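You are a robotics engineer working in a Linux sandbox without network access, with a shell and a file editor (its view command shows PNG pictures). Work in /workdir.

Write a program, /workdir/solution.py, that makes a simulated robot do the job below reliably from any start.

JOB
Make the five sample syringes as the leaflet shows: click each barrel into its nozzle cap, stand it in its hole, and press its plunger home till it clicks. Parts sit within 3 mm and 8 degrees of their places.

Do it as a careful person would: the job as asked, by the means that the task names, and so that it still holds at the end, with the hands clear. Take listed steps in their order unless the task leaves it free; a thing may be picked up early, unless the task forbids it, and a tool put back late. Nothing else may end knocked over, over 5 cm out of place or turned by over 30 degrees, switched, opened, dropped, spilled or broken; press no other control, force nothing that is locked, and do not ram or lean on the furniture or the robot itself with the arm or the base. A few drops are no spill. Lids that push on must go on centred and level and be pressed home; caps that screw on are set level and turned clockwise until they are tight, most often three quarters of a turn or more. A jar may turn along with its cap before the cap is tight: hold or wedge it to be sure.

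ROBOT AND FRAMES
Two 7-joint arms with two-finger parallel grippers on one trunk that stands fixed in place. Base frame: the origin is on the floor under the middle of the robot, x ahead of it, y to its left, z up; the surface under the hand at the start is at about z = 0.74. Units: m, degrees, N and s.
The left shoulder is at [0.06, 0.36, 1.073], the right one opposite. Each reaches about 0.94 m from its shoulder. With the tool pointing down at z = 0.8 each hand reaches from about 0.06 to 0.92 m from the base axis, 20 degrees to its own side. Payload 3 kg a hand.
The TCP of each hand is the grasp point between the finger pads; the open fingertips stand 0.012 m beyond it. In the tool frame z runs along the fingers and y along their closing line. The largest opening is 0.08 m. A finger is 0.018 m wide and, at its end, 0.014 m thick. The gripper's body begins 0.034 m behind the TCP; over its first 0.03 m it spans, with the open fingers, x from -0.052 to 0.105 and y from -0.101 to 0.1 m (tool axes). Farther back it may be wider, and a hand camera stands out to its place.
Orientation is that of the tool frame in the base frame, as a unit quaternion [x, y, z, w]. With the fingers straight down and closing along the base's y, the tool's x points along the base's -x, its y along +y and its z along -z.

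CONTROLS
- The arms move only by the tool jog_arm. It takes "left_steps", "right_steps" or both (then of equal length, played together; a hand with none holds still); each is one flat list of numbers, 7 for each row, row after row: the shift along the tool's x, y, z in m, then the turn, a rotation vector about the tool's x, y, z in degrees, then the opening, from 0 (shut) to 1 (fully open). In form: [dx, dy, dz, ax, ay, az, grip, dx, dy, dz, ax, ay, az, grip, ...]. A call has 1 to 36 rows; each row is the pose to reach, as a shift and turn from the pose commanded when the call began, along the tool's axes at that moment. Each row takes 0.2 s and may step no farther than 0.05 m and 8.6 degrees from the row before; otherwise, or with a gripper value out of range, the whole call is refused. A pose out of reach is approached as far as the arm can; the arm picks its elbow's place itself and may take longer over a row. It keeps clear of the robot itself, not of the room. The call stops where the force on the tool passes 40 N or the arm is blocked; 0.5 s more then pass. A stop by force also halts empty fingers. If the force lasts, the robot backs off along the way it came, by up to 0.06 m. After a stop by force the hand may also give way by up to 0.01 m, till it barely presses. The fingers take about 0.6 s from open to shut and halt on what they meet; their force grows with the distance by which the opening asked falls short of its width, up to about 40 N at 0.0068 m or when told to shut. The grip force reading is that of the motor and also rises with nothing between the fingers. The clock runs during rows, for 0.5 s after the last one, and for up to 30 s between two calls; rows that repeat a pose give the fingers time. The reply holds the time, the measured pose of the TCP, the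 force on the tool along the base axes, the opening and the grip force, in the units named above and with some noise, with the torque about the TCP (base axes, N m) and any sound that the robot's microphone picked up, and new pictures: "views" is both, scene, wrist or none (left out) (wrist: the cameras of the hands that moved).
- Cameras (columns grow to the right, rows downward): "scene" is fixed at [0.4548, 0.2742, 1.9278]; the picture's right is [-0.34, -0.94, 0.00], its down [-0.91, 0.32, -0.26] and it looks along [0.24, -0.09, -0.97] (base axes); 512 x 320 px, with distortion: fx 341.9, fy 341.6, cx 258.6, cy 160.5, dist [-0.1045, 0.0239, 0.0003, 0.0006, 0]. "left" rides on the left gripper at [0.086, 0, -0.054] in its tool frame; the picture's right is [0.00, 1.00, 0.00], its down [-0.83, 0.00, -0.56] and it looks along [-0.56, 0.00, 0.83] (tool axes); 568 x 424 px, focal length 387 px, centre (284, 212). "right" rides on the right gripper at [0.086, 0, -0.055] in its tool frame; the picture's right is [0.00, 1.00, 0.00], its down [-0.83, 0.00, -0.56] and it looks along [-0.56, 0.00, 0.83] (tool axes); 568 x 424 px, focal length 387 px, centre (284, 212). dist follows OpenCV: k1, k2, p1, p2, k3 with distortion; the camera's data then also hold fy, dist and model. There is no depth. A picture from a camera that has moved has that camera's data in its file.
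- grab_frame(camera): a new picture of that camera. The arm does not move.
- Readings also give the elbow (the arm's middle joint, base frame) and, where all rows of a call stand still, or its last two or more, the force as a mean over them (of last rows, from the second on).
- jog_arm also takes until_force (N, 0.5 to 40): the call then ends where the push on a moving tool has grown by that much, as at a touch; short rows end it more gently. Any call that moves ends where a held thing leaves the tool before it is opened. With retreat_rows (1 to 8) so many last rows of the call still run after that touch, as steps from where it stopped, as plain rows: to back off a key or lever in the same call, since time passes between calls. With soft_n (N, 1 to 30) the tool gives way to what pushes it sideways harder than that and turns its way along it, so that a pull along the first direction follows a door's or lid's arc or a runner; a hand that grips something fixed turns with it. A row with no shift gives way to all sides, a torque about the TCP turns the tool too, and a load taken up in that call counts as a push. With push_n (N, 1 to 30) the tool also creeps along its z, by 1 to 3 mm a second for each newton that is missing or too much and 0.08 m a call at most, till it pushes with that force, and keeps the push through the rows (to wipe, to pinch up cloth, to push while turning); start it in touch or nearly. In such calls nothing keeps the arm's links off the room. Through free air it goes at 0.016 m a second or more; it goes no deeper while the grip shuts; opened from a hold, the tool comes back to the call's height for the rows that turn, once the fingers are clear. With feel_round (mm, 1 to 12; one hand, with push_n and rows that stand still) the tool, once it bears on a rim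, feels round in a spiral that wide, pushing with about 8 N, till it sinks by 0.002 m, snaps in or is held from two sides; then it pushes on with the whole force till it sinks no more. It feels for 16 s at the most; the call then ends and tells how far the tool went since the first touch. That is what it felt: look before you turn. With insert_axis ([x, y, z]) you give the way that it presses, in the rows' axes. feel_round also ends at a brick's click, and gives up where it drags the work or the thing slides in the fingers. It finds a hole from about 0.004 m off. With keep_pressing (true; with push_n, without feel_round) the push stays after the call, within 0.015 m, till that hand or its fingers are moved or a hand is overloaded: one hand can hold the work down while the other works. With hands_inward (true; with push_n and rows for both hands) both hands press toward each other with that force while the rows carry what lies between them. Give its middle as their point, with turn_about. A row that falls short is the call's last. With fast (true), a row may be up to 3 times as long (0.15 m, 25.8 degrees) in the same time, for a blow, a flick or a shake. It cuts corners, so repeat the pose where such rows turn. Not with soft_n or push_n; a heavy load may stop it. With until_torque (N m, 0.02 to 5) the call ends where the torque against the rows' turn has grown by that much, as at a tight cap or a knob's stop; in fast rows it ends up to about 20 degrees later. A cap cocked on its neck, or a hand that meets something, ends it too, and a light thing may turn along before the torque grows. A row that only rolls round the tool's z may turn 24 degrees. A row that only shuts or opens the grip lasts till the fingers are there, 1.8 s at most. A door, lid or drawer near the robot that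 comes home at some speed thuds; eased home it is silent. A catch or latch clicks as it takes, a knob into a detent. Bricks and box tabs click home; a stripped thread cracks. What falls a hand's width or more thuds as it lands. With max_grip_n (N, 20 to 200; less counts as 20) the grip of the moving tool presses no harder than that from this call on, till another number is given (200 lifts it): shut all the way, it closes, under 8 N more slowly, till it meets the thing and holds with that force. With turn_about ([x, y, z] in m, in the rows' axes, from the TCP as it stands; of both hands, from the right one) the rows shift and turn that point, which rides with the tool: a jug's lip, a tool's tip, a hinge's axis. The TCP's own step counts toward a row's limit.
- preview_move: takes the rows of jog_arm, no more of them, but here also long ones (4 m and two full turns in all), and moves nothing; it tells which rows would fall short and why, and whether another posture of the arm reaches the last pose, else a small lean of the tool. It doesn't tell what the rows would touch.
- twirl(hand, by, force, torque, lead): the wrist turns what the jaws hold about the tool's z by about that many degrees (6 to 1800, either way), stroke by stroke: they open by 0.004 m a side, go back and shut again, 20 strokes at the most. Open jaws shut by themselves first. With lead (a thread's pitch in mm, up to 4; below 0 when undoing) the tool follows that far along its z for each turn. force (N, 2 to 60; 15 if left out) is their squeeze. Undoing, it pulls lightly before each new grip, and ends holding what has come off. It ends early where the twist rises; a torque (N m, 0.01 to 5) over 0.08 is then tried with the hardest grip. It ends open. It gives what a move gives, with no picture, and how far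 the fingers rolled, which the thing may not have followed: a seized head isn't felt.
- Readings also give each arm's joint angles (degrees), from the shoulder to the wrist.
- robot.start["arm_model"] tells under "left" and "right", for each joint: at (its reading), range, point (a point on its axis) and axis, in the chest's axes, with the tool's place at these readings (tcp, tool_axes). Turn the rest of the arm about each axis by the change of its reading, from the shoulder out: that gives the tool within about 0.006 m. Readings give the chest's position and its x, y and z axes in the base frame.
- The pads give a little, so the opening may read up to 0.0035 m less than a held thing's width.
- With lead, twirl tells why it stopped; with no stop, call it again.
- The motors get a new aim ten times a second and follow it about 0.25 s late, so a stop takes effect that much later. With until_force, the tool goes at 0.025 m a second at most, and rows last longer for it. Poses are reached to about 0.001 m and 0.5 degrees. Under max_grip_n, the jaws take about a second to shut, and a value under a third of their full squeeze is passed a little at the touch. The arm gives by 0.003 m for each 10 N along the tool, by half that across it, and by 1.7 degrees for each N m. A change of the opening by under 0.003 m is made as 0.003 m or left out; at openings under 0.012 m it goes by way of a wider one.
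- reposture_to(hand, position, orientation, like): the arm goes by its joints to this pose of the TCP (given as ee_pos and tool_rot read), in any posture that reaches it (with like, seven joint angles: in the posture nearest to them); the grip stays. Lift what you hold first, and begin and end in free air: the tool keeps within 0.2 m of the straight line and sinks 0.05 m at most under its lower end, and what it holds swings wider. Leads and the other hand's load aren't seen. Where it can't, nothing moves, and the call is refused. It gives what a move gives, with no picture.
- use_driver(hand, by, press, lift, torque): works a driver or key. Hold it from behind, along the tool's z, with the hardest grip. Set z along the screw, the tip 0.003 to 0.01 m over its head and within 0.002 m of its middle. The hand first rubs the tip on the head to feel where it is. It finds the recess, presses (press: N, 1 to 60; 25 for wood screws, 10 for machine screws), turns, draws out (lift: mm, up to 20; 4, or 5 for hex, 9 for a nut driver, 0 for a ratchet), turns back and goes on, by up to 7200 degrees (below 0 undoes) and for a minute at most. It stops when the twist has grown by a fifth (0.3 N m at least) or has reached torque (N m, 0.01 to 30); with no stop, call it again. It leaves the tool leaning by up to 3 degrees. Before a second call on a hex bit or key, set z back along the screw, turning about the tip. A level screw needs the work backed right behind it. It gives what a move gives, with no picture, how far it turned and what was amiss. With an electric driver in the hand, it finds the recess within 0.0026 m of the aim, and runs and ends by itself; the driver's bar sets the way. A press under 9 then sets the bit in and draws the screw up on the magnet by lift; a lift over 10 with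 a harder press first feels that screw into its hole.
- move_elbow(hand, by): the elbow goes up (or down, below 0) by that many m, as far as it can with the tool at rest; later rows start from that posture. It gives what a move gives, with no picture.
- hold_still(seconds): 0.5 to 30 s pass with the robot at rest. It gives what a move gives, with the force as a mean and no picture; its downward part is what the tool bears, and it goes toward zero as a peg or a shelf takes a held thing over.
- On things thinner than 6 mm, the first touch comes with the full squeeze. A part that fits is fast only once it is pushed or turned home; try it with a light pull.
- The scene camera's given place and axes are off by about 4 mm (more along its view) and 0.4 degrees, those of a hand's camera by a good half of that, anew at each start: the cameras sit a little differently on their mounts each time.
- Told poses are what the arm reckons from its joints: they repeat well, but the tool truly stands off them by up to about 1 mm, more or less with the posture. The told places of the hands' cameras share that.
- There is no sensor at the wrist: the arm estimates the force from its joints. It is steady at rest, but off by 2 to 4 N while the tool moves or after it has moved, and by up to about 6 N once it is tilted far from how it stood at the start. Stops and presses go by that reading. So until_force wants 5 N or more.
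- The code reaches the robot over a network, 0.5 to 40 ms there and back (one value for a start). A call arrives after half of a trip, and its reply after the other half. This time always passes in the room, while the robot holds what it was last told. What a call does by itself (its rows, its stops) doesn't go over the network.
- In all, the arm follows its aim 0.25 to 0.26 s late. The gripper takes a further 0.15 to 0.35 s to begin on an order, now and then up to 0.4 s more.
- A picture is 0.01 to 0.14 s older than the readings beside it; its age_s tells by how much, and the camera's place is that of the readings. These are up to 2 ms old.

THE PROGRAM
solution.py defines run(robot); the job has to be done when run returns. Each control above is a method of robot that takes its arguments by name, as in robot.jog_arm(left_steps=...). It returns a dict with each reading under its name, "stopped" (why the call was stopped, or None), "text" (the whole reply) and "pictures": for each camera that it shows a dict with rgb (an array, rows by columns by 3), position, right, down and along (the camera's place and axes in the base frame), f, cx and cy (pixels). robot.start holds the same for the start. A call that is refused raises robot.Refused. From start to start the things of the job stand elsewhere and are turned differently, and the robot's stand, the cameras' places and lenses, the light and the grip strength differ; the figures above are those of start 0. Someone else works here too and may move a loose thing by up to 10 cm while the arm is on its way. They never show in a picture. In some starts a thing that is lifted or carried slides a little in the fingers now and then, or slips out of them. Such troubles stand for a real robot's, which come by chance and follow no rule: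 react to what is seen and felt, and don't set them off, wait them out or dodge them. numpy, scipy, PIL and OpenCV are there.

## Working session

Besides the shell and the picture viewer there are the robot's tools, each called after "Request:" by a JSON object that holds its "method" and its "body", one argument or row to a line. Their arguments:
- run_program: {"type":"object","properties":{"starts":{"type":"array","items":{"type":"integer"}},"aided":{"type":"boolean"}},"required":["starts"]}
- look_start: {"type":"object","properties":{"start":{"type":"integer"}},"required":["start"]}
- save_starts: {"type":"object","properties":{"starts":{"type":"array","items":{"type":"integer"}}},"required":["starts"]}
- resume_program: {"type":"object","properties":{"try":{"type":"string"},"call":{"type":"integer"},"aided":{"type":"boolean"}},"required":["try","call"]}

Start 0 reads:
clock: 0.0
left_ee_pos: [0.5857, 0.333, 1.0301]
left_tool_rot: [-0.001, 1.0, 0.0, 0.0]
left_ft_force: [0.0, 0.0, 0.0]
left_wrist_torque: [0.0, 0.0, 0.0]
left_width: 0.0801
left_grip_force: 0.0
left_joint angles: [2.3, -1.0, 0.6, 126.1, 0.0, 54.8, 3.0]
left_elbow: [0.1369, 0.3562, 1.3899]
right_ee_pos: [0.607, -0.1382, 1.0607]
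right_tool_rot: [0.0, 1.0, 0.0, 0.0]
right_ft_force: [0.0, 0.0, 0.0]
right_wrist_torque: [0.0, 0.0, 0.0]
right_width: 0.0801
right_grip_force: 0.1
right_joint angles: [16.7, 7.8, 5.6, 110.2, -0.9, 62.0, 22.6]
right_elbow: [0.177, -0.3169, 1.3751]
chest position: [-0.0, 0.0002, 1.073]
chest axes: [[1.0, 0.0, 0.0], [0.0, 1.0, 0.0], [0.0, 0.0, 1.0]]
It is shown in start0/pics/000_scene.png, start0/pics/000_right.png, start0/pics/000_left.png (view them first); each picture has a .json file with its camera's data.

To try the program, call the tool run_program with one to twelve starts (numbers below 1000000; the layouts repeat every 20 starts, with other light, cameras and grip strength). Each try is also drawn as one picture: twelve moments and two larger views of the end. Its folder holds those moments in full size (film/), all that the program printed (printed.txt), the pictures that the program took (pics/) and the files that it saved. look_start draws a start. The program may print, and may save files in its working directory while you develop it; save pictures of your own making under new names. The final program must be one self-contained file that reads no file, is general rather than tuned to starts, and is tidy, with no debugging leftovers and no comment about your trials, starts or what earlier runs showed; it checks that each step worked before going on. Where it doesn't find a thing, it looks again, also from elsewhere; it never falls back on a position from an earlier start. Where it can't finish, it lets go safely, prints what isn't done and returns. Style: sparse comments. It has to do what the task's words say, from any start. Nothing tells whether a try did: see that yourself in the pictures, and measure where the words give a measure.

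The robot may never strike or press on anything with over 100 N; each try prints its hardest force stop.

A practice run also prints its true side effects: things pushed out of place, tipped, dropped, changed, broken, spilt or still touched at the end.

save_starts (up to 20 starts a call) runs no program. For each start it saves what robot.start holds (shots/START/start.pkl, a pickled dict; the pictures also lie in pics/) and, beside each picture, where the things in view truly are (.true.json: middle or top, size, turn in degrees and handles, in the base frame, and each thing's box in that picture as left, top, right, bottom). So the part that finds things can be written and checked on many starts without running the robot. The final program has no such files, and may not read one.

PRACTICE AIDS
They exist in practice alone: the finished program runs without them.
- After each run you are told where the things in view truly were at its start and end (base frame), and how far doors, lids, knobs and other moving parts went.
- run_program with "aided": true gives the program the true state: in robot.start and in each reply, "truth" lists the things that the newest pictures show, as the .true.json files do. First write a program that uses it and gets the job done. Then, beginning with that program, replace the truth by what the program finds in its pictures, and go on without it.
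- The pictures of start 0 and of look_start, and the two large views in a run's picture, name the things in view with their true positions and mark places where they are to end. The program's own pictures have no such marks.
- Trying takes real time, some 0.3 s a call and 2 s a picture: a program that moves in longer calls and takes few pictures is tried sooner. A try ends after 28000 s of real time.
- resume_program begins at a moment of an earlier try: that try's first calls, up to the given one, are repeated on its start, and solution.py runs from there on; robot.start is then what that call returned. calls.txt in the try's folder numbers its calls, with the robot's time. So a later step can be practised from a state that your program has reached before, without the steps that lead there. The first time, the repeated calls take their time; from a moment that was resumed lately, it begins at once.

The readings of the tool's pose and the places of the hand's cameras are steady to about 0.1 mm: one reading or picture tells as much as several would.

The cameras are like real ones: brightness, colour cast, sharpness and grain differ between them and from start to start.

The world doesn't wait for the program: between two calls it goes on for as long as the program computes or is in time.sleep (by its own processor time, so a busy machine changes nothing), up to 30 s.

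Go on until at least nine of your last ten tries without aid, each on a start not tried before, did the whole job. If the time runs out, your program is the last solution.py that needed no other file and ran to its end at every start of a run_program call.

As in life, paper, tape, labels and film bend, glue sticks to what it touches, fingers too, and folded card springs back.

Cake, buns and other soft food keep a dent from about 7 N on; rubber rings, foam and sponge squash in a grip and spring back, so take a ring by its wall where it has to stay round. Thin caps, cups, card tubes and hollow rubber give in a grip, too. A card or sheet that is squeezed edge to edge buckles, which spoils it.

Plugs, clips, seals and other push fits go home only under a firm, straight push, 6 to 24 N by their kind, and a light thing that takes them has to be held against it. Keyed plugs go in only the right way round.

```bash
cd /workdir && ls -laR . | head -50 && cat start0/pics/*.json
```

```text
.:
total 16
drwxr-xr-x  4 agent agent 4096 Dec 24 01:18 .
drwxr-xr-x 22 root  root  4096 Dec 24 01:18 ..
drwxr-xr-x  2 agent agent 4096 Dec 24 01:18 pics
drwxr-xr-x  3 agent agent 4096 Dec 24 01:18 start0

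./pics:
total 8
drwxr-xr-x 2 agent agent 4096 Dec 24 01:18 .
drwxr-xr-x 4 agent agent 4096 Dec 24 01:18 ..

./start0:
total 12
drwxr-xr-x 3 agent agent 4096 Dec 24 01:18 .
drwxr-xr-x 4 agent agent 4096 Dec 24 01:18 ..
drwxr-xr-x 2 agent agent 4096 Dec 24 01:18 pics

./start0/pics:
total 872
drwxr-xr-x 2 agent agent   4096 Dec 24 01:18 .
drwxr-xr-x 3 agent agent   4096 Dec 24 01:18 ..
-rw-r--r-- 1 agent agent    197 Jan  1  1970 000_left.json
-rw-r--r-- 1 agent agent 318991 Jan  1  1970 000_left.png
-rw-r--r-- 1 agent agent    197 Jan  1  1970 000_right.json
-rw-r--r-- 1 agent agent 294933 Jan  1  1970 000_right.png
-rw-r--r-- 1 agent agent    276 Jan  1  1970 000_scene.json
-rw-r--r-- 1 agent agent 252845 Jan  1  1970 000_scene.png
{"position": [0.4999, 0.3315, 1.0839], "right": [-0.0006, 1.0, -0.0011], "down": [0.8261, 0.0011, 0.5635], "along": [0.5635, -0.0005, -0.8261], "f": 386.6, "cx": 284.0, "cy": 212.0, "age_s": 0.024}{"position": [0.5214, -0.138, 1.1157], "right": [0.0005, 1.0, -0.0006], "down": [0.8262, -0.0001, 0.5633], "along": [0.5633, -0.0007, -0.8262], "f": 386.6, "cx": 284.0, "cy": 212.0, "age_s": 0.045}{"position": [0.4548, 0.2742, 1.9278], "right": [-0.3353, -0.9421, 0.0], "down": [-0.9101, 0.3239, -0.2585], "along": [0.2435, -0.0867, -0.966], "f": 341.9, "cx": 258.6, "cy": 160.5, "fy": 341.6, "dist": [-0.1045, 0.0239, 0.0003, 0.0006, 0], "model": "radial", "age_s": 0.076}
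```

View /workdir/start0/pics/000_scene.png

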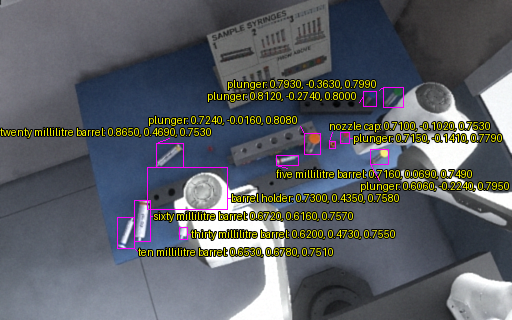

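View /workdir/start0/pics/000_right.png

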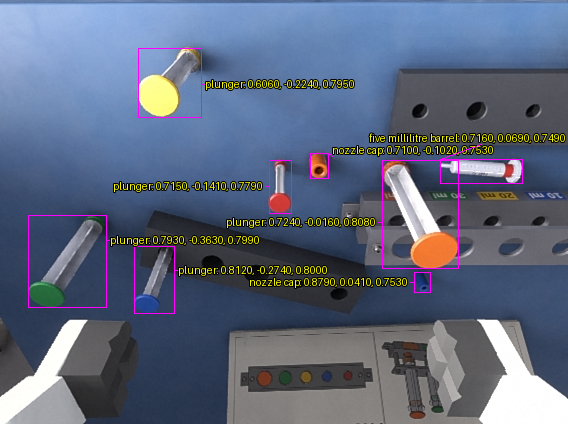

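View /workdir/start0/pics/000_left.png

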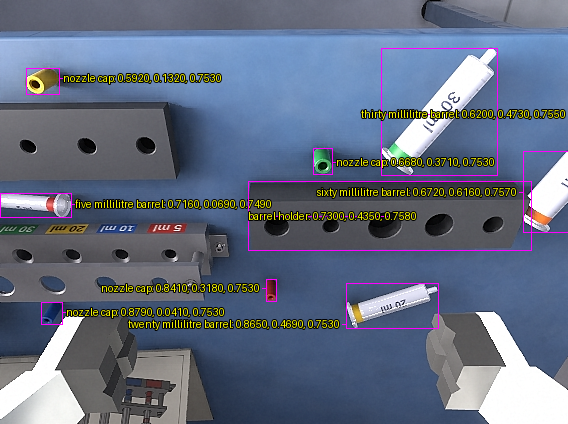

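Request:
{"method": "save_starts", "body": {
  "starts": [0,1,2,3,4,5,6,7,8,9,10,11,12,13,14,15,16,17,18,19]
}}

```text
shots/0: start.pkl, pics/000_scene.true.json, pics/000_right.true.json, pics/000_left.true.json
shots/1: start.pkl, pics/000_scene.true.json, pics/000_right.true.json, pics/000_left.true.json
shots/2: start.pkl, pics/000_scene.true.json, pics/000_right.true.json, pics/000_left.true.json
shots/3: start.pkl, pics/000_scene.true.json, pics/000_right.true.json, pics/000_left.true.json
shots/4: start.pkl, pics/000_scene.true.json, pics/000_right.true.json, pics/000_left.true.json
shots/5: start.pkl, pics/000_scene.true.json, pics/000_right.true.json, pics/000_left.true.json
shots/6: start.pkl, pics/000_scene.true.json, pics/000_right.true.json, pics/000_left.true.json
shots/7: start.pkl, pics/000_scene.true.json, pics/000_right.true.json, pics/000_left.true.json
shots/8: start.pkl, pics/000_scene.true.json, pics/000_right.true.json, pics/000_left.true.json
shots/9: start.pkl, pics/000_scene.true.json, pics/000_right.true.json, pics/000_left.true.json
shots/10: start.pkl, pics/000_scene.true.json, pics/000_right.true.json, pics/000_left.true.json
shots/11: start.pkl, pics/000_scene.true.json, pics/000_right.true.json, pics/000_left.true.json
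shots/12: start.pkl, pics/000_scene.true.json, pics/000_right.true.json, pics/000_left.true.json
shots/13: start.pkl, pics/000_scene.true.json, pics/000_right.true.json, pics/000_left.true.json
shots/14: start.pkl, pics/000_scene.true.json, pics/000_right.true.json, pics/000_left.true.json
shots/15: start.pkl, pics/000_scene.true.json, pics/000_right.true.json, pics/000_left.true.json
shots/16: start.pkl, pics/000_scene.true.json, pics/000_right.true.json, pics/000_left.true.json
shots/17: start.pkl, pics/000_scene.true.json, pics/000_right.true.json, pics/000_left.true.json
shots/18: start.pkl, pics/000_scene.true.json, pics/000_right.true.json, pics/000_left.true.json
shots/19: start.pkl, pics/000_scene.true.json, pics/000_right.true.json, pics/000_left.true.json
```

Request:
{"method": "look_start", "body": {
  "start": 1
}}

```text
clock: 0.0
left_ee_pos: [0.5101, 0.3658, 1.1142]
left_tool_rot: [0.0, 1.0, 0.0, 0.0]
left_ft_force: [0.0, 0.0, 0.0]
left_wrist_torque: [0.0, 0.0, 0.0]
left_width: 0.0799
left_grip_force: 0.0
left_joint angles: [0.3, -18.6, -0.9, 132.1, -0.3, 66.5, -0.5]
left_elbow: [0.037, 0.361, 1.3991]
right_ee_pos: [0.6849, -0.1254, 1.0931]
right_tool_rot: [0.0, 1.0, 0.0, 0.0]
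right_ft_force: [0.0, 0.0, 0.0]
right_wrist_torque: [0.0, 0.0, 0.0]
right_width: 0.0799
right_grip_force: 0.0
right_joint angles: [16.6, 20.7, 4.8, 87.2, -1.7, 72.2, 21.6]
right_elbow: [0.239, -0.2999, 1.339]
chest position: [-0.0, -0.0001, 1.073]
chest axes: [[1.0, 0.0, 0.0], [0.0, 1.0, 0.0], [0.0, 0.0, 1.0]]
pictures: runs/002_start1/pics/000_scene.png, runs/002_start1/pics/000_right.png, runs/002_start1/pics/000_left.png
```

```bash
cd /workdir && ls shots/0/pics && for f in shots/0/pics/*.true.json; do echo $f; cat $f; echo; done; python3 -c "
import pickle
s=pickle.load(open('shots/0/start.pkl','rb'))
for k,v in s.items():
    if k=='pictures':
        for c,p in v.items(): print(c,{a:(b if a!='rgb' else b.shape) for a,b in p.items()})
    else: print(k,v)
"; nproc; free -g; python3 -V; pip list 2>/dev/null
```

```text
000_left.json
000_left.png
000_left.true.json
000_right.json
000_right.png
000_right.true.json
000_scene.json
000_scene.png
000_scene.true.json
shots/0/pics/000_left.true.json
{"time_s": 0.0, "things": [{"name": "nozzle cap", "centre": [0.841, 0.318, 0.753], "size": [0.012, 0.012, 0.026], "yaw": -96.0, "tilt": 0, "foot_top_z": [0.74, 0.766], "box": [266, 279, 276, 301]}, {"name": "nozzle cap", "centre": [0.879, 0.041, 0.753], "size": [0.013, 0.013, 0.026], "yaw": 27.0, "tilt": 0, "foot_top_z": [0.74, 0.766], "box": [41, 302, 62, 324]}, {"name": "nozzle cap", "centre": [0.592, 0.132, 0.753], "size": [0.014, 0.014, 0.026], "yaw": 88.0, "tilt": 0, "foot_top_z": [0.74, 0.766], "box": [26, 68, 59, 94]}, {"name": "nozzle cap", "centre": [0.668, 0.371, 0.753], "size": [0.016, 0.016, 0.026], "yaw": 27.0, "tilt": 0, "foot_top_z": [0.74, 0.766], "box": [313, 148, 332, 174]}, {"name": "nozzle cap", "centre": [0.71, -0.102, 0.753], "size": [0.017, 0.017, 0.026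], "yaw": -105.0, "tilt": 0, "foot_top_z": [0.74, 0.766]}, {"name": "five millilitre barrel", "centre": [0.716, 0.069, 0.749], "size": [0.024, 0.024, 0.078], "yaw": -3.0, "tilt": 86, "foot_top_z": [0.734, 0.764], "box": [0, 193, 71, 217]}, {"name": "plunger", "centre": [0.715, -0.141, 0.779], "size": [0.021, 0.021, 0.079], "yaw": -133.0, "tilt": 0, "foot_top_z": [0.74, 0.819]}, {"name": "ten millilitre barrel", "centre": [0.653, 0.678, 0.751], "size": [0.027, 0.027, 0.104], "yaw": 54.0, "tilt": 87, "foot_top_z": [0.735, 0.767]}, {"name": "plunger", "centre": [0.812, -0.274, 0.8], "size": [0.024, 0.024, 0.105], "yaw": -108.0, "tilt": 0, "foot_top_z": [0.748, 0.853]}, {"name": "twenty millilitre barrel", "centre": [0.865, 0.469, 0.753], "size": [0.031, 0.031, 0.11], "yaw": -158.0, "tilt": 87, "foot_top_z": [0.735, 0.771], "box": [346, 283, 438, 328]}, {"name": "plunger", "centre": [0.606, -0.224, 0.795], "size": [0.028, 0.028, 0.111], "yaw": 99.0, "tilt": 0, "foot_top_z": [0.74, 0.851]}, {"name": "thirty millilitre barrel", "centre": [0.62, 0.473, 0.755], "size": [0.035, 0.035, 0.118], "yaw": -124.0, "tilt": 88, "foot_top_z": [0.735, 0.775], "box": [381, 48, 497, 175]}, {"name": "plunger", "centre": [0.793, -0.363, 0.799], "size": [0.032, 0.032, 0.119], "yaw": -126.0, "tilt": 0, "foot_top_z": [0.74, 0.859]}, {"name": "sixty millilitre barrel", "centre": [0.672, 0.616, 0.757], "size": [0.04, 0.04, 0.136], "yaw": -114.0, "tilt": 88, "foot_top_z": [0.735, 0.78], "box": [523, 151, 568, 232]}, {"name": "plunger", "centre": [0.724, -0.016, 0.808], "size": [0.037, 0.037, 0.137], "yaw": 155.0, "tilt": 0, "foot_top_z": [0.74, 0.877]}, {"name": "barrel holder", "centre": [0.73, 0.435, 0.758], "size": [0.27, 0.06, 0.036], "yaw": -90.0, "tilt": 0, "foot_top_z": [0.74, 0.776], "box": [248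, 181, 531, 250]}]}
shots/0/pics/000_right.true.json
{"time_s": 0.0, "things": [{"name": "nozzle cap", "centre": [0.841, 0.318, 0.753], "size": [0.012, 0.012, 0.026], "yaw": -96.0, "tilt": 0, "foot_top_z": [0.74, 0.766]}, {"name": "nozzle cap", "centre": [0.879, 0.041, 0.753], "size": [0.013, 0.013, 0.026], "yaw": 27.0, "tilt": 0, "foot_top_z": [0.74, 0.766], "box": [414, 272, 430, 292]}, {"name": "nozzle cap", "centre": [0.592, 0.132, 0.753], "size": [0.014, 0.014, 0.026], "yaw": 88.0, "tilt": 0, "foot_top_z": [0.74, 0.766]}, {"name": "nozzle cap", "centre": [0.668, 0.371, 0.753], "size": [0.016, 0.016, 0.026], "yaw": 27.0, "tilt": 0, "foot_top_z": [0.74, 0.766]}, {"name": "nozzle cap", "centre": [0.71, -0.102, 0.753], "size": [0.017, 0.017, 0.026], "yaw": -105.0, "tilt": 0, "foot_top_z": [0.74, 0.766], "box": [310, 153, 328, 178]}, {"name": "five millilitre barrel", "centre": [0.716, 0.069, 0.749], "size": [0.024, 0.024, 0.078], "yaw": -3.0, "tilt": 86, "foot_top_z": [0.734, 0.764], "box": [440, 159, 522, 183]}, {"name": "plunger", "centre": [0.715, -0.141, 0.779], "size": [0.021, 0.021, 0.079], "yaw": -133.0, "tilt": 0, "foot_top_z": [0.74, 0.819], "box": [269, 160, 291, 213]}, {"name": "ten millilitre barrel", "centre": [0.653, 0.678, 0.751], "size": [0.027, 0.027, 0.104], "yaw": 54.0, "tilt": 87, "foot_top_z": [0.735, 0.767]}, {"name": "plunger", "centre": [0.812, -0.274, 0.8], "size": [0.024, 0.024, 0.105], "yaw": -108.0, "tilt": 0, "foot_top_z": [0.748, 0.853], "box": [134, 246, 174, 313]}, {"name": "twenty millilitre barrel", "centre": [0.865, 0.469, 0.753], "size": [0.031, 0.031, 0.11], "yaw": -158.0, "tilt": 87, "foot_top_z": [0.735, 0.771]}, {"name": "plunger", "centre": [0.606, -0.224, 0.795], "size": [0.028, 0.028, 0.111], "yaw": 99.0, "tilt": 0, "foot_top_z":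 [0.74, 0.851], "box": [138, 48, 201, 117]}, {"name": "thirty millilitre barrel", "centre": [0.62, 0.473, 0.755], "size": [0.035, 0.035, 0.118], "yaw": -124.0, "tilt": 88, "foot_top_z": [0.735, 0.775]}, {"name": "plunger", "centre": [0.793, -0.363, 0.799], "size": [0.032, 0.032, 0.119], "yaw": -126.0, "tilt": 0, "foot_top_z": [0.74, 0.859], "box": [28, 215, 106, 307]}, {"name": "sixty millilitre barrel", "centre": [0.672, 0.616, 0.757], "size": [0.04, 0.04, 0.136], "yaw": -114.0, "tilt": 88, "foot_top_z": [0.735, 0.78]}, {"name": "plunger", "centre": [0.724, -0.016, 0.808], "size": [0.037, 0.037, 0.137], "yaw": 155.0, "tilt": 0, "foot_top_z": [0.74, 0.877], "box": [382, 160, 458, 268]}, {"name": "barrel holder", "centre": [0.73, 0.435, 0.758], "size": [0.27, 0.06, 0.036], "yaw": -90.0, "tilt": 0, "foot_top_z": [0.74, 0.776]}]}
shots/0/pics/000_scene.true.json
{"time_s": 0.0, "things": [{"name": "nozzle cap", "centre": [0.841, 0.318, 0.753], "size": [0.012, 0.012, 0.026], "yaw": -96.0, "tilt": 0, "foot_top_z": [0.74, 0.766]}, {"name": "nozzle cap", "centre": [0.879, 0.041, 0.753], "size": [0.013, 0.013, 0.026], "yaw": 27.0, "tilt": 0, "foot_top_z": [0.74, 0.766]}, {"name": "nozzle cap", "centre": [0.592, 0.132, 0.753], "size": [0.014, 0.014, 0.026], "yaw": 88.0, "tilt": 0, "foot_top_z": [0.74, 0.766]}, {"name": "nozzle cap", "centre": [0.668, 0.371, 0.753], "size": [0.016, 0.016, 0.026], "yaw": 27.0, "tilt": 0, "foot_top_z": [0.74, 0.766]}, {"name": "nozzle cap", "centre": [0.71, -0.102, 0.753], "size": [0.017, 0.017, 0.026], "yaw": -105.0, "tilt": 0, "foot_top_z": [0.74, 0.766], "box": [329, 141, 335, 148]}, {"name": "five millilitre barrel", "centre": [0.716, 0.069, 0.749], "size": [0.024, 0.024, 0.078], "yaw": -3.0, "tilt": 86, "foot_top_z": [0.734, 0.764], "box": [276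, 155, 298, 165]}, {"name": "plunger", "centre": [0.715, -0.141, 0.779], "size": [0.021, 0.021, 0.079], "yaw": -133.0, "tilt": 0, "foot_top_z": [0.74, 0.819], "box": [340, 132, 349, 143]}, {"name": "ten millilitre barrel", "centre": [0.653, 0.678, 0.751], "size": [0.027, 0.027, 0.104], "yaw": 54.0, "tilt": 87, "foot_top_z": [0.735, 0.767], "box": [117, 217, 134, 248]}, {"name": "plunger", "centre": [0.812, -0.274, 0.8], "size": [0.024, 0.024, 0.105], "yaw": -108.0, "tilt": 0, "foot_top_z": [0.748, 0.853], "box": [363, 91, 376, 106]}, {"name": "twenty millilitre barrel", "centre": [0.865, 0.469, 0.753], "size": [0.031, 0.031, 0.11], "yaw": -158.0, "tilt": 87, "foot_top_z": [0.735, 0.771], "box": [156, 143, 183, 167]}, {"name": "plunger", "centre": [0.606, -0.224, 0.795], "size": [0.028, 0.028, 0.111], "yaw": 99.0, "tilt": 0, "foot_top_z": [0.74, 0.851], "box": [370, 149, 388, 164]}, {"name": "thirty millilitre barrel", "centre": [0.62, 0.473, 0.755], "size": [0.035, 0.035, 0.118], "yaw": -124.0, "tilt": 88, "foot_top_z": [0.735, 0.775], "box": [179, 227, 187, 239]}, {"name": "plunger", "centre": [0.793, -0.363, 0.799], "size": [0.032, 0.032, 0.119], "yaw": -126.0, "tilt": 0, "foot_top_z": [0.74, 0.859], "box": [383, 87, 403, 107]}, {"name": "sixty millilitre barrel", "centre": [0.672, 0.616, 0.757], "size": [0.04, 0.04, 0.136], "yaw": -114.0, "tilt": 88, "foot_top_z": [0.735, 0.78], "box": [134, 200, 150, 241]}, {"name": "plunger", "centre": [0.724, -0.016, 0.808], "size": [0.037, 0.037, 0.137], "yaw": 155.0, "tilt": 0, "foot_top_z": [0.74, 0.877], "box": [304, 133, 320, 154]}, {"name": "barrel holder", "centre": [0.73, 0.435, 0.758], "size": [0.27, 0.06, 0.036], "yaw": -90.0, "tilt": 0, "foot_top_z": [0.74, 0.776], "box": [147, 167, 227, 209]}]}
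stopped None
text clock: 0.0
left_ee_pos: [0.5857, 0.333, 1.0301]
left_tool_rot: [-0.001, 1.0, 0.0, 0.0]
left_ft_force: [0.0, 0.0, 0.0]
left_wrist_torque: [0.0, 0.0, 0.0]
left_width: 0.0801
left_grip_force: 0.0
left_joint angles: [2.3, -1.0, 0.6, 126.1, 0.0, 54.8, 3.0]
left_elbow: [0.1369, 0.3562, 1.3899]
right_ee_pos: [0.607, -0.1382, 1.0607]
right_tool_rot: [0.0, 1.0, 0.0, 0.0]
right_ft_force: [0.0, 0.0, 0.0]
right_wrist_torque: [0.0, 0.0, 0.0]
right_width: 0.0801
right_grip_force: 0.1
right_joint angles: [16.7, 7.8, 5.6, 110.2, -0.9, 62.0, 22.6]
right_elbow: [0.177, -0.3169, 1.3751]
chest position: [-0.0, 0.0002, 1.073]
chest axes: [[1.0, 0.0, 0.0], [0.0, 1.0, 0.0], [0.0, 0.0, 1.0]]
clock 0.0
left_ee_pos [0.5857, 0.333, 1.0301]
left_tool_rot [-0.001, 1.0, 0.0, 0.0]
left_ft_force [0.0, 0.0, 0.0]
left_wrist_torque [0.0, 0.0, 0.0]
left_width 0.0801
left_grip_force 0.0
left_joint angles [2.3, -1.0, 0.6, 126.1, 0.0, 54.8, 3.0]
left_elbow [0.1369, 0.3562, 1.3899]
right_ee_pos [0.607, -0.1382, 1.0607]
right_tool_rot [0.0, 1.0, 0.0, 0.0]
right_ft_force [0.0, 0.0, 0.0]
right_wrist_torque [0.0, 0.0, 0.0]
right_width 0.0801
right_grip_force 0.1
right_joint angles [16.7, 7.8, 5.6, 110.2, -0.9, 62.0, 22.6]
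right_elbow [0.177, -0.3169, 1.3751]
chest position [-0.0, 0.0002, 1.073]
chest axes [[1.0, 0.0, 0.0], [0.0, 1.0, 0.0], [0.0, 0.0, 1.0]]
scene {'position': array([0.4548, 0.2742, 1.9278]), 'right': array([-0.3353, -0.9421,  0.    ]), 'down': array([-0.9101,  0.3239, -0.2585]), 'along': array([ 0.2435, -0.0867, -0.966 ]), 'f': 341.9, 'cx': 258.6, 'cy': 160.5, 'fy': 341.6, 'dist': array([-0.1045,  0.0239,  0.0003,  0.0006,  0.    ]), 'model': 'radial', 'age_s': 0.076, 'rgb': (320, 512, 3)}
right {'position': array([ 0.5214, -0.138 ,  1.1157]), 'right': array([ 5.e-04,  1.e+00, -6.e-04]), 'down': array([ 8.262e-01, -1.000e-04,  5.633e-01]), 'along': array([ 5.633e-01, -7.000e-04, -8.262e-01]), 'f': 386.6, 'cx': 284.0, 'cy': 212.0, 'age_s': 0.045, 'rgb': (424, 568, 3)}
left {'position': array([0.4999, 0.3315, 1.0839]), 'right': array([-6.0e-04,  1.0e+00, -1.1e-03]), 'down': array([0.8261, 0.0011, 0.5635]), 'along': array([ 5.635e-01, -5.000e-04, -8.261e-01]), 'f': 386.6, 'cx': 284.0, 'cy': 212.0, 'age_s': 0.024, 'rgb': (424, 568, 3)}
arm_model {'left': {'at': [2.31, -1.01, 0.61, 126.13, 0.04, 54.85, 2.97], 'range': [[-164.0, 164.0], [-99.0, 99.0], [-164.0, 164.0], [6.0, 174.0], [-164.0, 164.0], [-33.0, 179.0], [-209.0, 119.0]], 'point': [[0.06, 0.36, 0.0], [0.06, 0.36, 0.0], [0.0544, 0.3602, 0.316], [0.1368, 0.356, 0.3174], [0.4979, 0.3376, 0.1639], [0.4979, 0.3376, 0.1639], [0.5858, 0.3331, 0.057]], 'axis': [[0.0, 0.0, -1.0], [0.0403, 0.9992, 0.0], [0.0176, -0.0007, -0.9998], [0.051, 0.9987, 0.0002], [-0.8168, 0.0416, 0.5754], [0.0506, 0.9987, -0.0004], [-0.0004, 0.0004, 1.0]], 'slides': [False, False, False, False, False, False, False], 'tcp': [0.5859, 0.3331, -0.043], 'tool_axes': [[-1.0, -0.0012, -0.0004], [-0.0012, 1.0, -0.0004], [0.0004, -0.0004, -1.0]]}, 'right': {'at':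 [16.67, 7.79, 5.63, 110.23, -0.86, 62.01, 22.63], 'range': [[-164.0, 164.0], [-99.0, 99.0], [-164.0, 164.0], [6.0, 174.0], [-164.0, 164.0], [-33.0, 179.0], [-209.0, 119.0]], 'point': [[0.06, -0.36, 0.0], [0.06, -0.36, 0.0], [0.101, -0.3477, 0.3131], [0.1766, -0.3166, 0.302], [0.5258, -0.1723, 0.1946], [0.5258, -0.1723, 0.1946], [0.607, -0.1384, 0.0876]], 'axis': [[0.0, 0.0, 1.0], [-0.2869, 0.958, 0.0], [0.1299, 0.0389, 0.9908], [-0.3786, 0.9255, 0.0133], [0.815, 0.3401, -0.4692], [-0.3852, 0.9229, 0.0], [0.0002, 0.0, -1.0]], 'slides': [False, False, False, False, False, False, False], 'tcp': [0.607, -0.1383, -0.0124], 'tool_axes': [[-1.0, -0.0004, -0.0002], [-0.0004, 1.0, 0.0], [0.0002, 0.0, -1.0]]}}
2
               total        used        free      shared  buff/cache   available
Mem:               3           0           3           0           0           3
Swap:              0           0           0
Python 3.13.15
```

View /workdir/runs/002_start1/pics/000_scene.png

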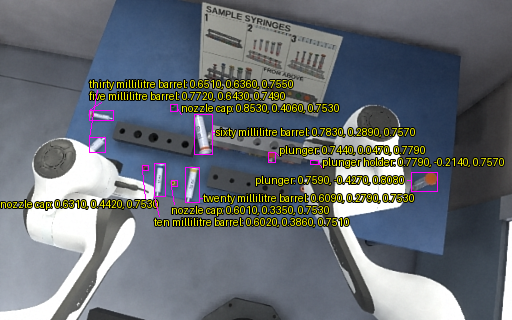

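View /workdir/runs/002_start1/pics/000_right.png

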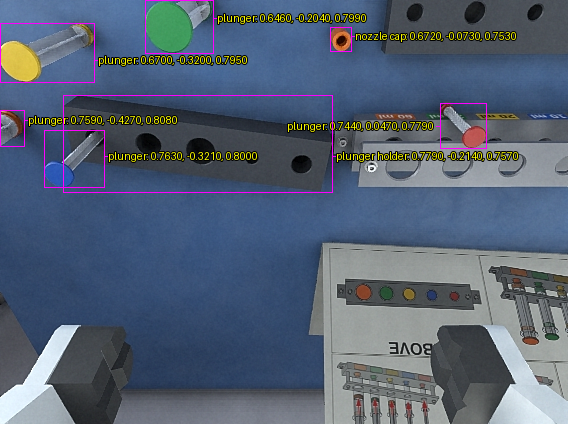

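View /workdir/runs/002_start1/pics/000_left.png

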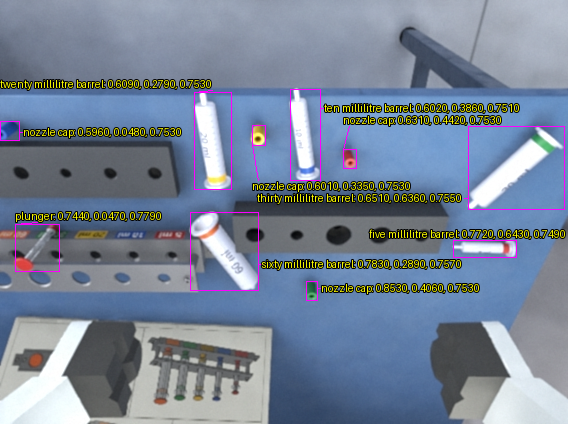

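```bash
cd /workdir && python3 -c "
import numpy, scipy, cv2, PIL
print(numpy.__version__, scipy.__version__, cv2.__version__, PIL.__version__)
"; python3 -c "import matplotlib; print(matplotlib.__version__)"; python3 -c "import torch"; python3 -c "import sklearn"; which gcc g++ cc; ls /usr/local/lib/python3*/site-packages
cat > summ.py <<'E'
import json,glob,pickle
for s in range(20):
    th={}
    for c in ('scene','left','right'):
        d=json.load(open(f'shots/{s}/pics/000_{c}.true.json'))
        for t in d['things']:
            th[(t['name'],tuple(t['size']))]=t
    st=pickle.load(open(f'shots/{s}/start.pkl','rb'))
    print('== start',s,st['left_ee_pos'],st['right_ee_pos'],st['chest position'],st['scene']['position'])
    for k in sorted(th):
        t=th[k]
        print('  ',t['name'][:18].ljust(18),t['centre'],t['size'],t['yaw'],t['tilt'],t['foot_top_z'],{a:b for a,b in t.items() if a not in('name','centre','size','yaw','tilt','foot_top_z','box')} or '')
E
python3 summ.py | head -120
```

```text
2.3.5 1.16.1 4.12.0 12.3.0Traceback (most recent call last):
  File "<string>", line 1, in <module>
    import matplotlib; print(matplotlib.__version__)
    ^^^^^^^^^^^^^^^^^
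ModuleNotFoundError: No module named 'matplotlib'
Traceback (most recent call last):
  File "<string>", line 1, in <module>
    import torch
ModuleNotFoundError: No module named 'torch'
Traceback (most recent call last):
  File "<string>", line 1, in <module>
    import sklearn
ModuleNotFoundError: No module named 'sklearn'
which: no gcc in (/usr/local/sbin:/usr/local/bin:/usr/sbin:/usr/bin:/sbin:/bin)
which: no g++ in (/usr/local/sbin:/usr/local/bin:/usr/sbin:/usr/bin:/sbin:/bin)
which: no cc in (/usr/local/sbin:/usr/local/bin:/usr/sbin:/usr/bin:/sbin:/bin)
Traceback (most recent call last):
  File "/workdir/summ.py", line 9, in <module>
    print('== start',s,st['left_ee_pos'],st['right_ee_pos'],st['chest position'],st['scene']['position'])
                                                                                 ~~^^^^^^^^^
KeyError: 'scene'
```

```bash
cd /workdir && mkdir -p view && python3 -c "
import pickle,cv2,numpy as np
for g in range(0,20,6):
    ims=[]
    for s in range(g,min(g+6,20)):
        st=pickle.load(open(f'shots/{s}/start.pkl','rb'))
        im=cv2.resize(st['scene']['rgb'][:,:,::-1],None,fx=1.5,fy=1.5,interpolation=cv2.INTER_CUBIC)
        cv2.putText(im,str(s),(10,30),0,1,(0,255,255),2)
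        ims.append(im)
    while len(ims)<6: ims.append(ims[0]*0)
    cv2.imwrite(f'view/sc{g}.png',np.vstack([np.hstack(ims[i:i+2]) for i in (0,2,4)]))
"
```

```text
Traceback (most recent call last):
  File "<string>", line 7, in <module>
    im=cv2.resize(st['scene']['rgb'][:,:,::-1],None,fx=1.5,fy=1.5,interpolation=cv2.INTER_CUBIC)
                  ~~^^^^^^^^^
KeyError: 'scene'
```

View /workdir/view/sc0.png

```text
The path /workdir/view/sc0.png does not exist. Please provide a valid path.
```

```bash
cd /workdir && sed -i "s/st\['scene'\]/st['pictures']['scene']/" summ.py && python3 summ.py | head -110; python3 -c "
import pickle,cv2,numpy as np
for g in range(0,20,6):
    ims=[]
    for s in range(g,min(g+6,20)):
        st=pickle.load(open(f'shots/{s}/start.pkl','rb'))
        im=cv2.resize(st['pictures']['scene']['rgb'][:,:,::-1],None,fx=1.5,fy=1.5,interpolation=cv2.INTER_CUBIC)
        cv2.putText(im,str(s),(10,30),0,1,(0,255,255),2)
        ims.append(im)
    while len(ims)<6: ims.append(ims[0]*0)
    cv2.imwrite(f'view/sc{g}.png',np.vstack([np.hstack(ims[i:i+2]) for i in (0,2,4)]))
"
```

```text
== start 0 [0.5857, 0.333, 1.0301] [0.607, -0.1382, 1.0607] [-0.0, 0.0002, 1.073] [0.4548 0.2742 1.9278]
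   barrel holder      [0.73, 0.435, 0.758] [0.27, 0.06, 0.036] -90.0 0 [0.74, 0.776] 
   five millilitre ba [0.716, 0.069, 0.749] [0.024, 0.024, 0.078] -3.0 86 [0.734, 0.764] 
   nozzle cap         [0.841, 0.318, 0.753] [0.012, 0.012, 0.026] -96.0 0 [0.74, 0.766] 
   nozzle cap         [0.879, 0.041, 0.753] [0.013, 0.013, 0.026] 27.0 0 [0.74, 0.766] 
   nozzle cap         [0.592, 0.132, 0.753] [0.014, 0.014, 0.026] 88.0 0 [0.74, 0.766] 
   nozzle cap         [0.668, 0.371, 0.753] [0.016, 0.016, 0.026] 27.0 0 [0.74, 0.766] 
   nozzle cap         [0.71, -0.102, 0.753] [0.017, 0.017, 0.026] -105.0 0 [0.74, 0.766] 
   plunger            [0.715, -0.141, 0.779] [0.021, 0.021, 0.079] -133.0 0 [0.74, 0.819] 
   plunger            [0.812, -0.274, 0.8] [0.024, 0.024, 0.105] -108.0 0 [0.748, 0.853] 
   plunger            [0.606, -0.224, 0.795] [0.028, 0.028, 0.111] 99.0 0 [0.74, 0.851] 
   plunger            [0.793, -0.363, 0.799] [0.032, 0.032, 0.119] -126.0 0 [0.74, 0.859] 
   plunger            [0.724, -0.016, 0.808] [0.037, 0.037, 0.137] 155.0 0 [0.74, 0.877] 
   sixty millilitre b [0.672, 0.616, 0.757] [0.04, 0.04, 0.136] -114.0 88 [0.735, 0.78] 
   ten millilitre bar [0.653, 0.678, 0.751] [0.027, 0.027, 0.104] 54.0 87 [0.735, 0.767] 
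   thirty millilitre  [0.62, 0.473, 0.755] [0.035, 0.035, 0.118] -124.0 88 [0.735, 0.775] 
   twenty millilitre  [0.865, 0.469, 0.753] [0.031, 0.031, 0.11] -158.0 87 [0.735, 0.771] 
== start 1 [0.5101, 0.3658, 1.1142] [0.6849, -0.1254, 1.0931] [-0.0, -0.0001, 1.073] [0.4351 0.0187 1.9646]
   five millilitre ba [0.772, 0.643, 0.749] [0.024, 0.024, 0.078] 2.0 86 [0.734, 0.764] 
   nozzle cap         [0.631, 0.442, 0.753] [0.012, 0.012, 0.026] 113.0 0 [0.74, 0.766] 
   nozzle cap         [0.596, 0.048, 0.753] [0.013, 0.013, 0.026] -117.0 0 [0.74, 0.766] 
   nozzle cap         [0.601, 0.335, 0.753] [0.014, 0.014, 0.026] 153.0 0 [0.74, 0.766] 
   nozzle cap         [0.853, 0.406, 0.753] [0.016, 0.016, 0.026] 73.0 0 [0.74, 0.766] 
   nozzle cap         [0.672, -0.073, 0.753] [0.017, 0.017, 0.026] -137.0 0 [0.74, 0.766] 
   plunger            [0.744, 0.047, 0.779] [0.021, 0.021, 0.079] 0.0 0 [0.74, 0.819] 
   plunger            [0.763, -0.321, 0.8] [0.024, 0.024, 0.105] -98.0 0 [0.748, 0.853] 
   plunger            [0.67, -0.32, 0.795] [0.028, 0.028, 0.111] 26.0 0 [0.74, 0.851] 
   plunger            [0.646, -0.204, 0.799] [0.032, 0.032, 0.119] 106.0 0 [0.74, 0.859] 
   plunger            [0.759, -0.427, 0.808] [0.037, 0.037, 0.137] -158.0 0 [0.74, 0.877] 
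   plunger holder     [0.779, -0.214, 0.757] [0.27, 0.06, 0.034] -98.0 0 [0.74, 0.774] 
   sixty millilitre b [0.783, 0.289, 0.757] [0.04, 0.04, 0.136] 116.0 88 [0.735, 0.78] 
   ten millilitre bar [0.602, 0.386, 0.751] [0.027, 0.027, 0.104] -81.0 87 [0.735, 0.767] 
   thirty millilitre  [0.651, 0.636, 0.755] [0.035, 0.035, 0.118] 58.0 88 [0.735, 0.775] 
   twenty millilitre  [0.609, 0.279, 0.753] [0.031, 0.031, 0.11] -86.0 87 [0.735, 0.771] 
== start 2 [0.6601, 0.1319, 1.0901] [0.5742, -0.3781, 1.1093] [-0.0001, -0.0002, 1.0731] [0.4646 0.8383 1.5301]
   cap holder         [0.6, 0.05, 0.749] [0.26, 0.07, 0.018] -90.0 0 [0.74, 0.758] 
   five millilitre ba [0.886, 0.472, 0.749] [0.024, 0.024, 0.078] 118.0 86 [0.734, 0.764] 
   nozzle cap         [0.589, -0.114, 0.753] [0.012, 0.012, 0.026] -22.0 0 [0.74, 0.766] 
   nozzle cap         [0.607, -0.151, 0.753] [0.013, 0.013, 0.026] -84.0 0 [0.74, 0.766] 
   nozzle cap         [0.851, 0.012, 0.753] [0.014, 0.014, 0.026] 44.0 0 [0.74, 0.766] 
   nozzle cap         [0.801, 0.124, 0.753] [0.016, 0.016, 0.026] -119.0 0 [0.74, 0.766] 
   nozzle cap         [0.784, 0.003, 0.753] [0.017, 0.017, 0.026] -163.0 0 [0.74, 0.766] 
   plunger            [0.654, -0.118, 0.779] [0.021, 0.021, 0.079] -47.0 0 [0.74, 0.819] 
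   plunger            [0.752, -0.365, 0.8] [0.024, 0.024, 0.105] -94.0 0 [0.748, 0.853] 
   plunger            [0.649, -0.241, 0.795] [0.028, 0.028, 0.111] -56.0 0 [0.74, 0.851] 
   plunger            [0.642, -0.496, 0.799] [0.032, 0.032, 0.119] 5.0 0 [0.74, 0.859] 
   plunger            [0.52, -0.155, 0.808] [0.037, 0.037, 0.137] -74.0 0 [0.74, 0.877] 
   sixty millilitre b [0.807, 0.333, 0.757] [0.04, 0.04, 0.136] 38.0 88 [0.735, 0.78] 
   ten millilitre bar [0.577, 0.264, 0.751] [0.027, 0.027, 0.104] 7.0 87 [0.735, 0.767] 
   thirty millilitre  [0.649, 0.15, 0.759] [0.035, 0.035, 0.118] -166.0 82 [0.727, 0.791] 
   twenty millilitre  [0.673, 0.082, 0.753] [0.031, 0.031, 0.11] 165.0 87 [0.734, 0.772] 
== start 3 [0.5619, 0.3075, 1.0668] [0.5354, -0.1688, 1.0207] [0.0, -0.0, 1.0729] [-0.0971 -0.4849  1.9242]
   five millilitre ba [0.734, 0.298, 0.749] [0.024, 0.024, 0.078] -88.0 85 [0.731, 0.767] 
   nozzle cap         [0.535, 0.314, 0.753] [0.012, 0.012, 0.026] -88.0 0 [0.74, 0.766] 
   nozzle cap         [0.612, 0.254, 0.753] [0.013, 0.013, 0.026] -173.0 0 [0.74, 0.766] 
   nozzle cap         [0.659, 0.009, 0.753] [0.014, 0.014, 0.026] -18.0 0 [0.74, 0.766] 
   nozzle cap         [0.559, 0.315, 0.753] [0.016, 0.016, 0.026] 18.0 0 [0.74, 0.766] 
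   nozzle cap         [0.652, 0.212, 0.753] [0.017, 0.017, 0.026] -60.0 0 [0.74, 0.766] 
   plunger            [0.767, -0.24, 0.779] [0.021, 0.021, 0.079] -24.0 0 [0.74, 0.819] 
   plunger            [0.68, -0.343, 0.8] [0.024, 0.024, 0.105] -90.0 0 [0.748, 0.853] 
   plunger            [0.669, 0.092, 0.795] [0.028, 0.028, 0.111] -18.0 0 [0.74, 0.851] 
   plunger            [0.6, -0.37, 0.799] [0.032, 0.032, 0.119] -163.0 0 [0.74, 0.859] 
   plunger            [0.588, -0.152, 0.808] [0.037, 0.037, 0.137] 163.0 0 [0.74, 0.877] 
   plunger holder     [0.68, -0.235, 0.757] [0.27, 0.06, 0.034] -90.0 0 [0.74, 0.774] 
   sixty millilitre b [0.803, 0.499, 0.757] [0.04, 0.04, 0.136] -52.0 88 [0.735, 0.78] 
   ten millilitre bar [0.583, 0.447, 0.751] [0.027, 0.027, 0.104] 37.0 87 [0.735, 0.767] 
   thirty millilitre  [0.678, 0.633, 0.755] [0.035, 0.035, 0.118] -56.0 88 [0.735, 0.775] 
   twenty millilitre  [0.602, 0.297, 0.753] [0.031, 0.031, 0.11] -46.0 87 [0.735, 0.771] 
== start 4 [0.4851, 0.2507, 1.0076] [0.4732, -0.2226, 1.0529] [0.0002, 0.0001, 1.0731] [0.5126 0.8908 1.4576]
   cap holder         [0.6, 0.0, 0.749] [0.26, 0.07, 0.018] -90.0 0 [0.74, 0.758] 
   five millilitre ba [0.885, 0.423, 0.749] [0.024, 0.024, 0.078] 171.0 86 [0.73, 0.768] 
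   nozzle cap         [0.564, -0.174, 0.753] [0.012, 0.012, 0.026] 66.0 0 [0.74, 0.766] 
   nozzle cap         [0.671, 0.078, 0.753] [0.013, 0.013, 0.026] -66.0 0 [0.74, 0.766] 
   nozzle cap         [0.808, -0.033, 0.753] [0.014, 0.014, 0.026] 68.0 0 [0.74, 0.766] 
   nozzle cap         [0.679, 0.306, 0.753] [0.016, 0.016, 0.026] -131.0 0 [0.74, 0.766] 
   nozzle cap         [0.677, 0.124, 0.753] [0.017, 0.017, 0.026] -179.0 0 [0.74, 0.766] 
   plunger            [0.81, -0.14, 0.779] [0.021, 0.021, 0.079] 55.0 0 [0.74, 0.819] 
   plunger            [0.68, -0.443, 0.8] [0.024, 0.024, 0.105] -90.0 0 [0.748, 0.853] 
   plunger            [0.616, -0.427, 0.795] [0.028, 0.028, 0.111] 83.0 0 [0.74, 0.851] 
   plunger            [0.599, -0.245, 0.799] [0.032, 0.032, 0.119] -176.0 0 [0.74, 0.859] 
   plunger            [0.675, -0.068, 0.808] [0.037, 0.037, 0.137] 106.0 0 [0.74, 0.877] 
   sixty millilitre b [0.678, 0.276, 0.757] [0.04, 0.04, 0.136] -130.0 88 [0.728, 0.787] 
   ten millilitre bar [0.55, 0.183, 0.751] [0.027, 0.027, 0.104] 155.0 87 [0.735, 0.767] 
   thirty millilitre  [0.63, 0.51, 0.755] [0.035, 0.035, 0.118] 8.0 88 [0.735, 0.775] 
   twenty millilitre  [0.64, 0.157, 0.753] [0.031, 0.031, 0.11] -110.0 87 [0.729, 0.777] 
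== start 5 [0.4943, 0.2229, 1.0647] [0.5383, -0.128, 1.0839] [0.0, -0.0, 1.0732] [ 0.2639 -0.7094  1.5389]
   cap holder         [0.6, 0.05, 0.749] [0.26, 0.07, 0.018] -90.0 0 [0.74, 0.758] 
   five millilitre ba [0.778, 0.438, 0.749] [0.024, 0.024, 0.078] -71.0 86 [0.734, 0.764] 
   nozzle cap         [0.658, -0.1, 0.753] [0.012, 0.012, 0.026] 109.0 0 [0.74, 0.766] 
   nozzle cap         [0.67, 0.018, 0.753] [0.013, 0.013, 0.026] 117.0 0 [0.74, 0.766] 
   nozzle cap         [0.654, 0.108, 0.753] [0.014, 0.014, 0.026] 166.0 0 [0.74, 0.766] 
   nozzle cap         [0.565, 0.307, 0.753] [0.016, 0.016, 0.026] -106.0 0 [0.74, 0.766] 
   nozzle cap         [0.533, -0.095, 0.753] [0.017, 0.017, 0.026] -111.0 0 [0.74, 0.766] 
   plunger            [0.768, -0.1, 0.779] [0.021, 0.021, 0.079] -65.0 0 [0.74, 0.819] 
   plunger            [0.674, -0.376, 0.8] [0.024, 0.024, 0.105] -89.0 0 [0.748, 0.853] 
   plunger            [0.69, -0.462, 0.795] [0.028, 0.028, 0.111] 85.0 0 [0.74, 0.851] 
   plunger            [0.596, -0.172, 0.799] [0.032, 0.032, 0.119] 158.0 0 [0.74, 0.859] 
   plunger            [0.6, -0.459, 0.808] [0.037, 0.037, 0.137] 31.0 0 [0.74, 0.877] 
   sixty millilitre b [0.593, 0.234, 0.757] [0.04, 0.04, 0.136] -37.0 88 [0.735, 0.78] 
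   ten millilitre bar [0.749, 0.32, 0.751] [0.027, 0.027, 0.104] -144.0 87 [0.735, 0.767] 
   thirty millilitre  [0.809, 0.206, 0.755] [0.035, 0.035, 0.118] -127.0 88 [0.729, 0.781] 
   twenty millilitre  [0.606, 0.39, 0.753] [0.031, 0.031, 0.11] 50.0 87 [0.735, 0.771] 
== start 6 [0.5625, 0.1618, 1.0758] [0.4485, -0.2932, 1.0131] [-0.0, 0.0, 1.0731] [ 0.3795 -0.2407  1.8997]
   cap holder         [0.6, 0.0, 0.749] [0.26, 0.07, 0.018] -90.0 0 [0.74, 0.758] 
   five millilitre ba [0.613, 0.238, 0.749] [0.024, 0.024, 0.078] 138.0 86 [0.734, 0.764] 
   nozzle cap         [0.659, -0.1, 0.753] [0.012, 0.012, 0.026] -72.0 0 [0.74, 0.766] 
   nozzle cap         [0.562, -0.238, 0.753] [0.013, 0.013, 0.026] 156.0 0 [0.74, 0.766] 
   nozzle cap         [0.664, 0.116, 0.753] [0.014, 0.014, 0.026] -34.0 0 [0.74, 0.766] 
   nozzle cap         [0.625, -0.175, 0.753] [0.016, 0.016, 0.026] -21.0 0 [0.74, 0.766] 
   nozzle cap         [0.742, 0.231, 0.753] [0.017, 0.017, 0.026] -85.0 0 [0.74, 0.766] Traceback (most recent call last):
  File "/workdir/summ.py", line 9, in <module>
    print('== start',s,st['left_ee_pos'],st['right_ee_pos'],st['chest position'],st['pictures']['scene']['position'])
    ~~~~~^^^^^^^^^^^^^^^^^^^^^^^^^^^^^^^^^^^^^^^^^^^^^^^^^^^^^^^^^^^^^^^^^^^^^^^^^^^^^^^^^^^^^^^^^^^^^^^^^^^^^^^^^^^^
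BrokenPipeError: [Errno 32] Broken pipe
```

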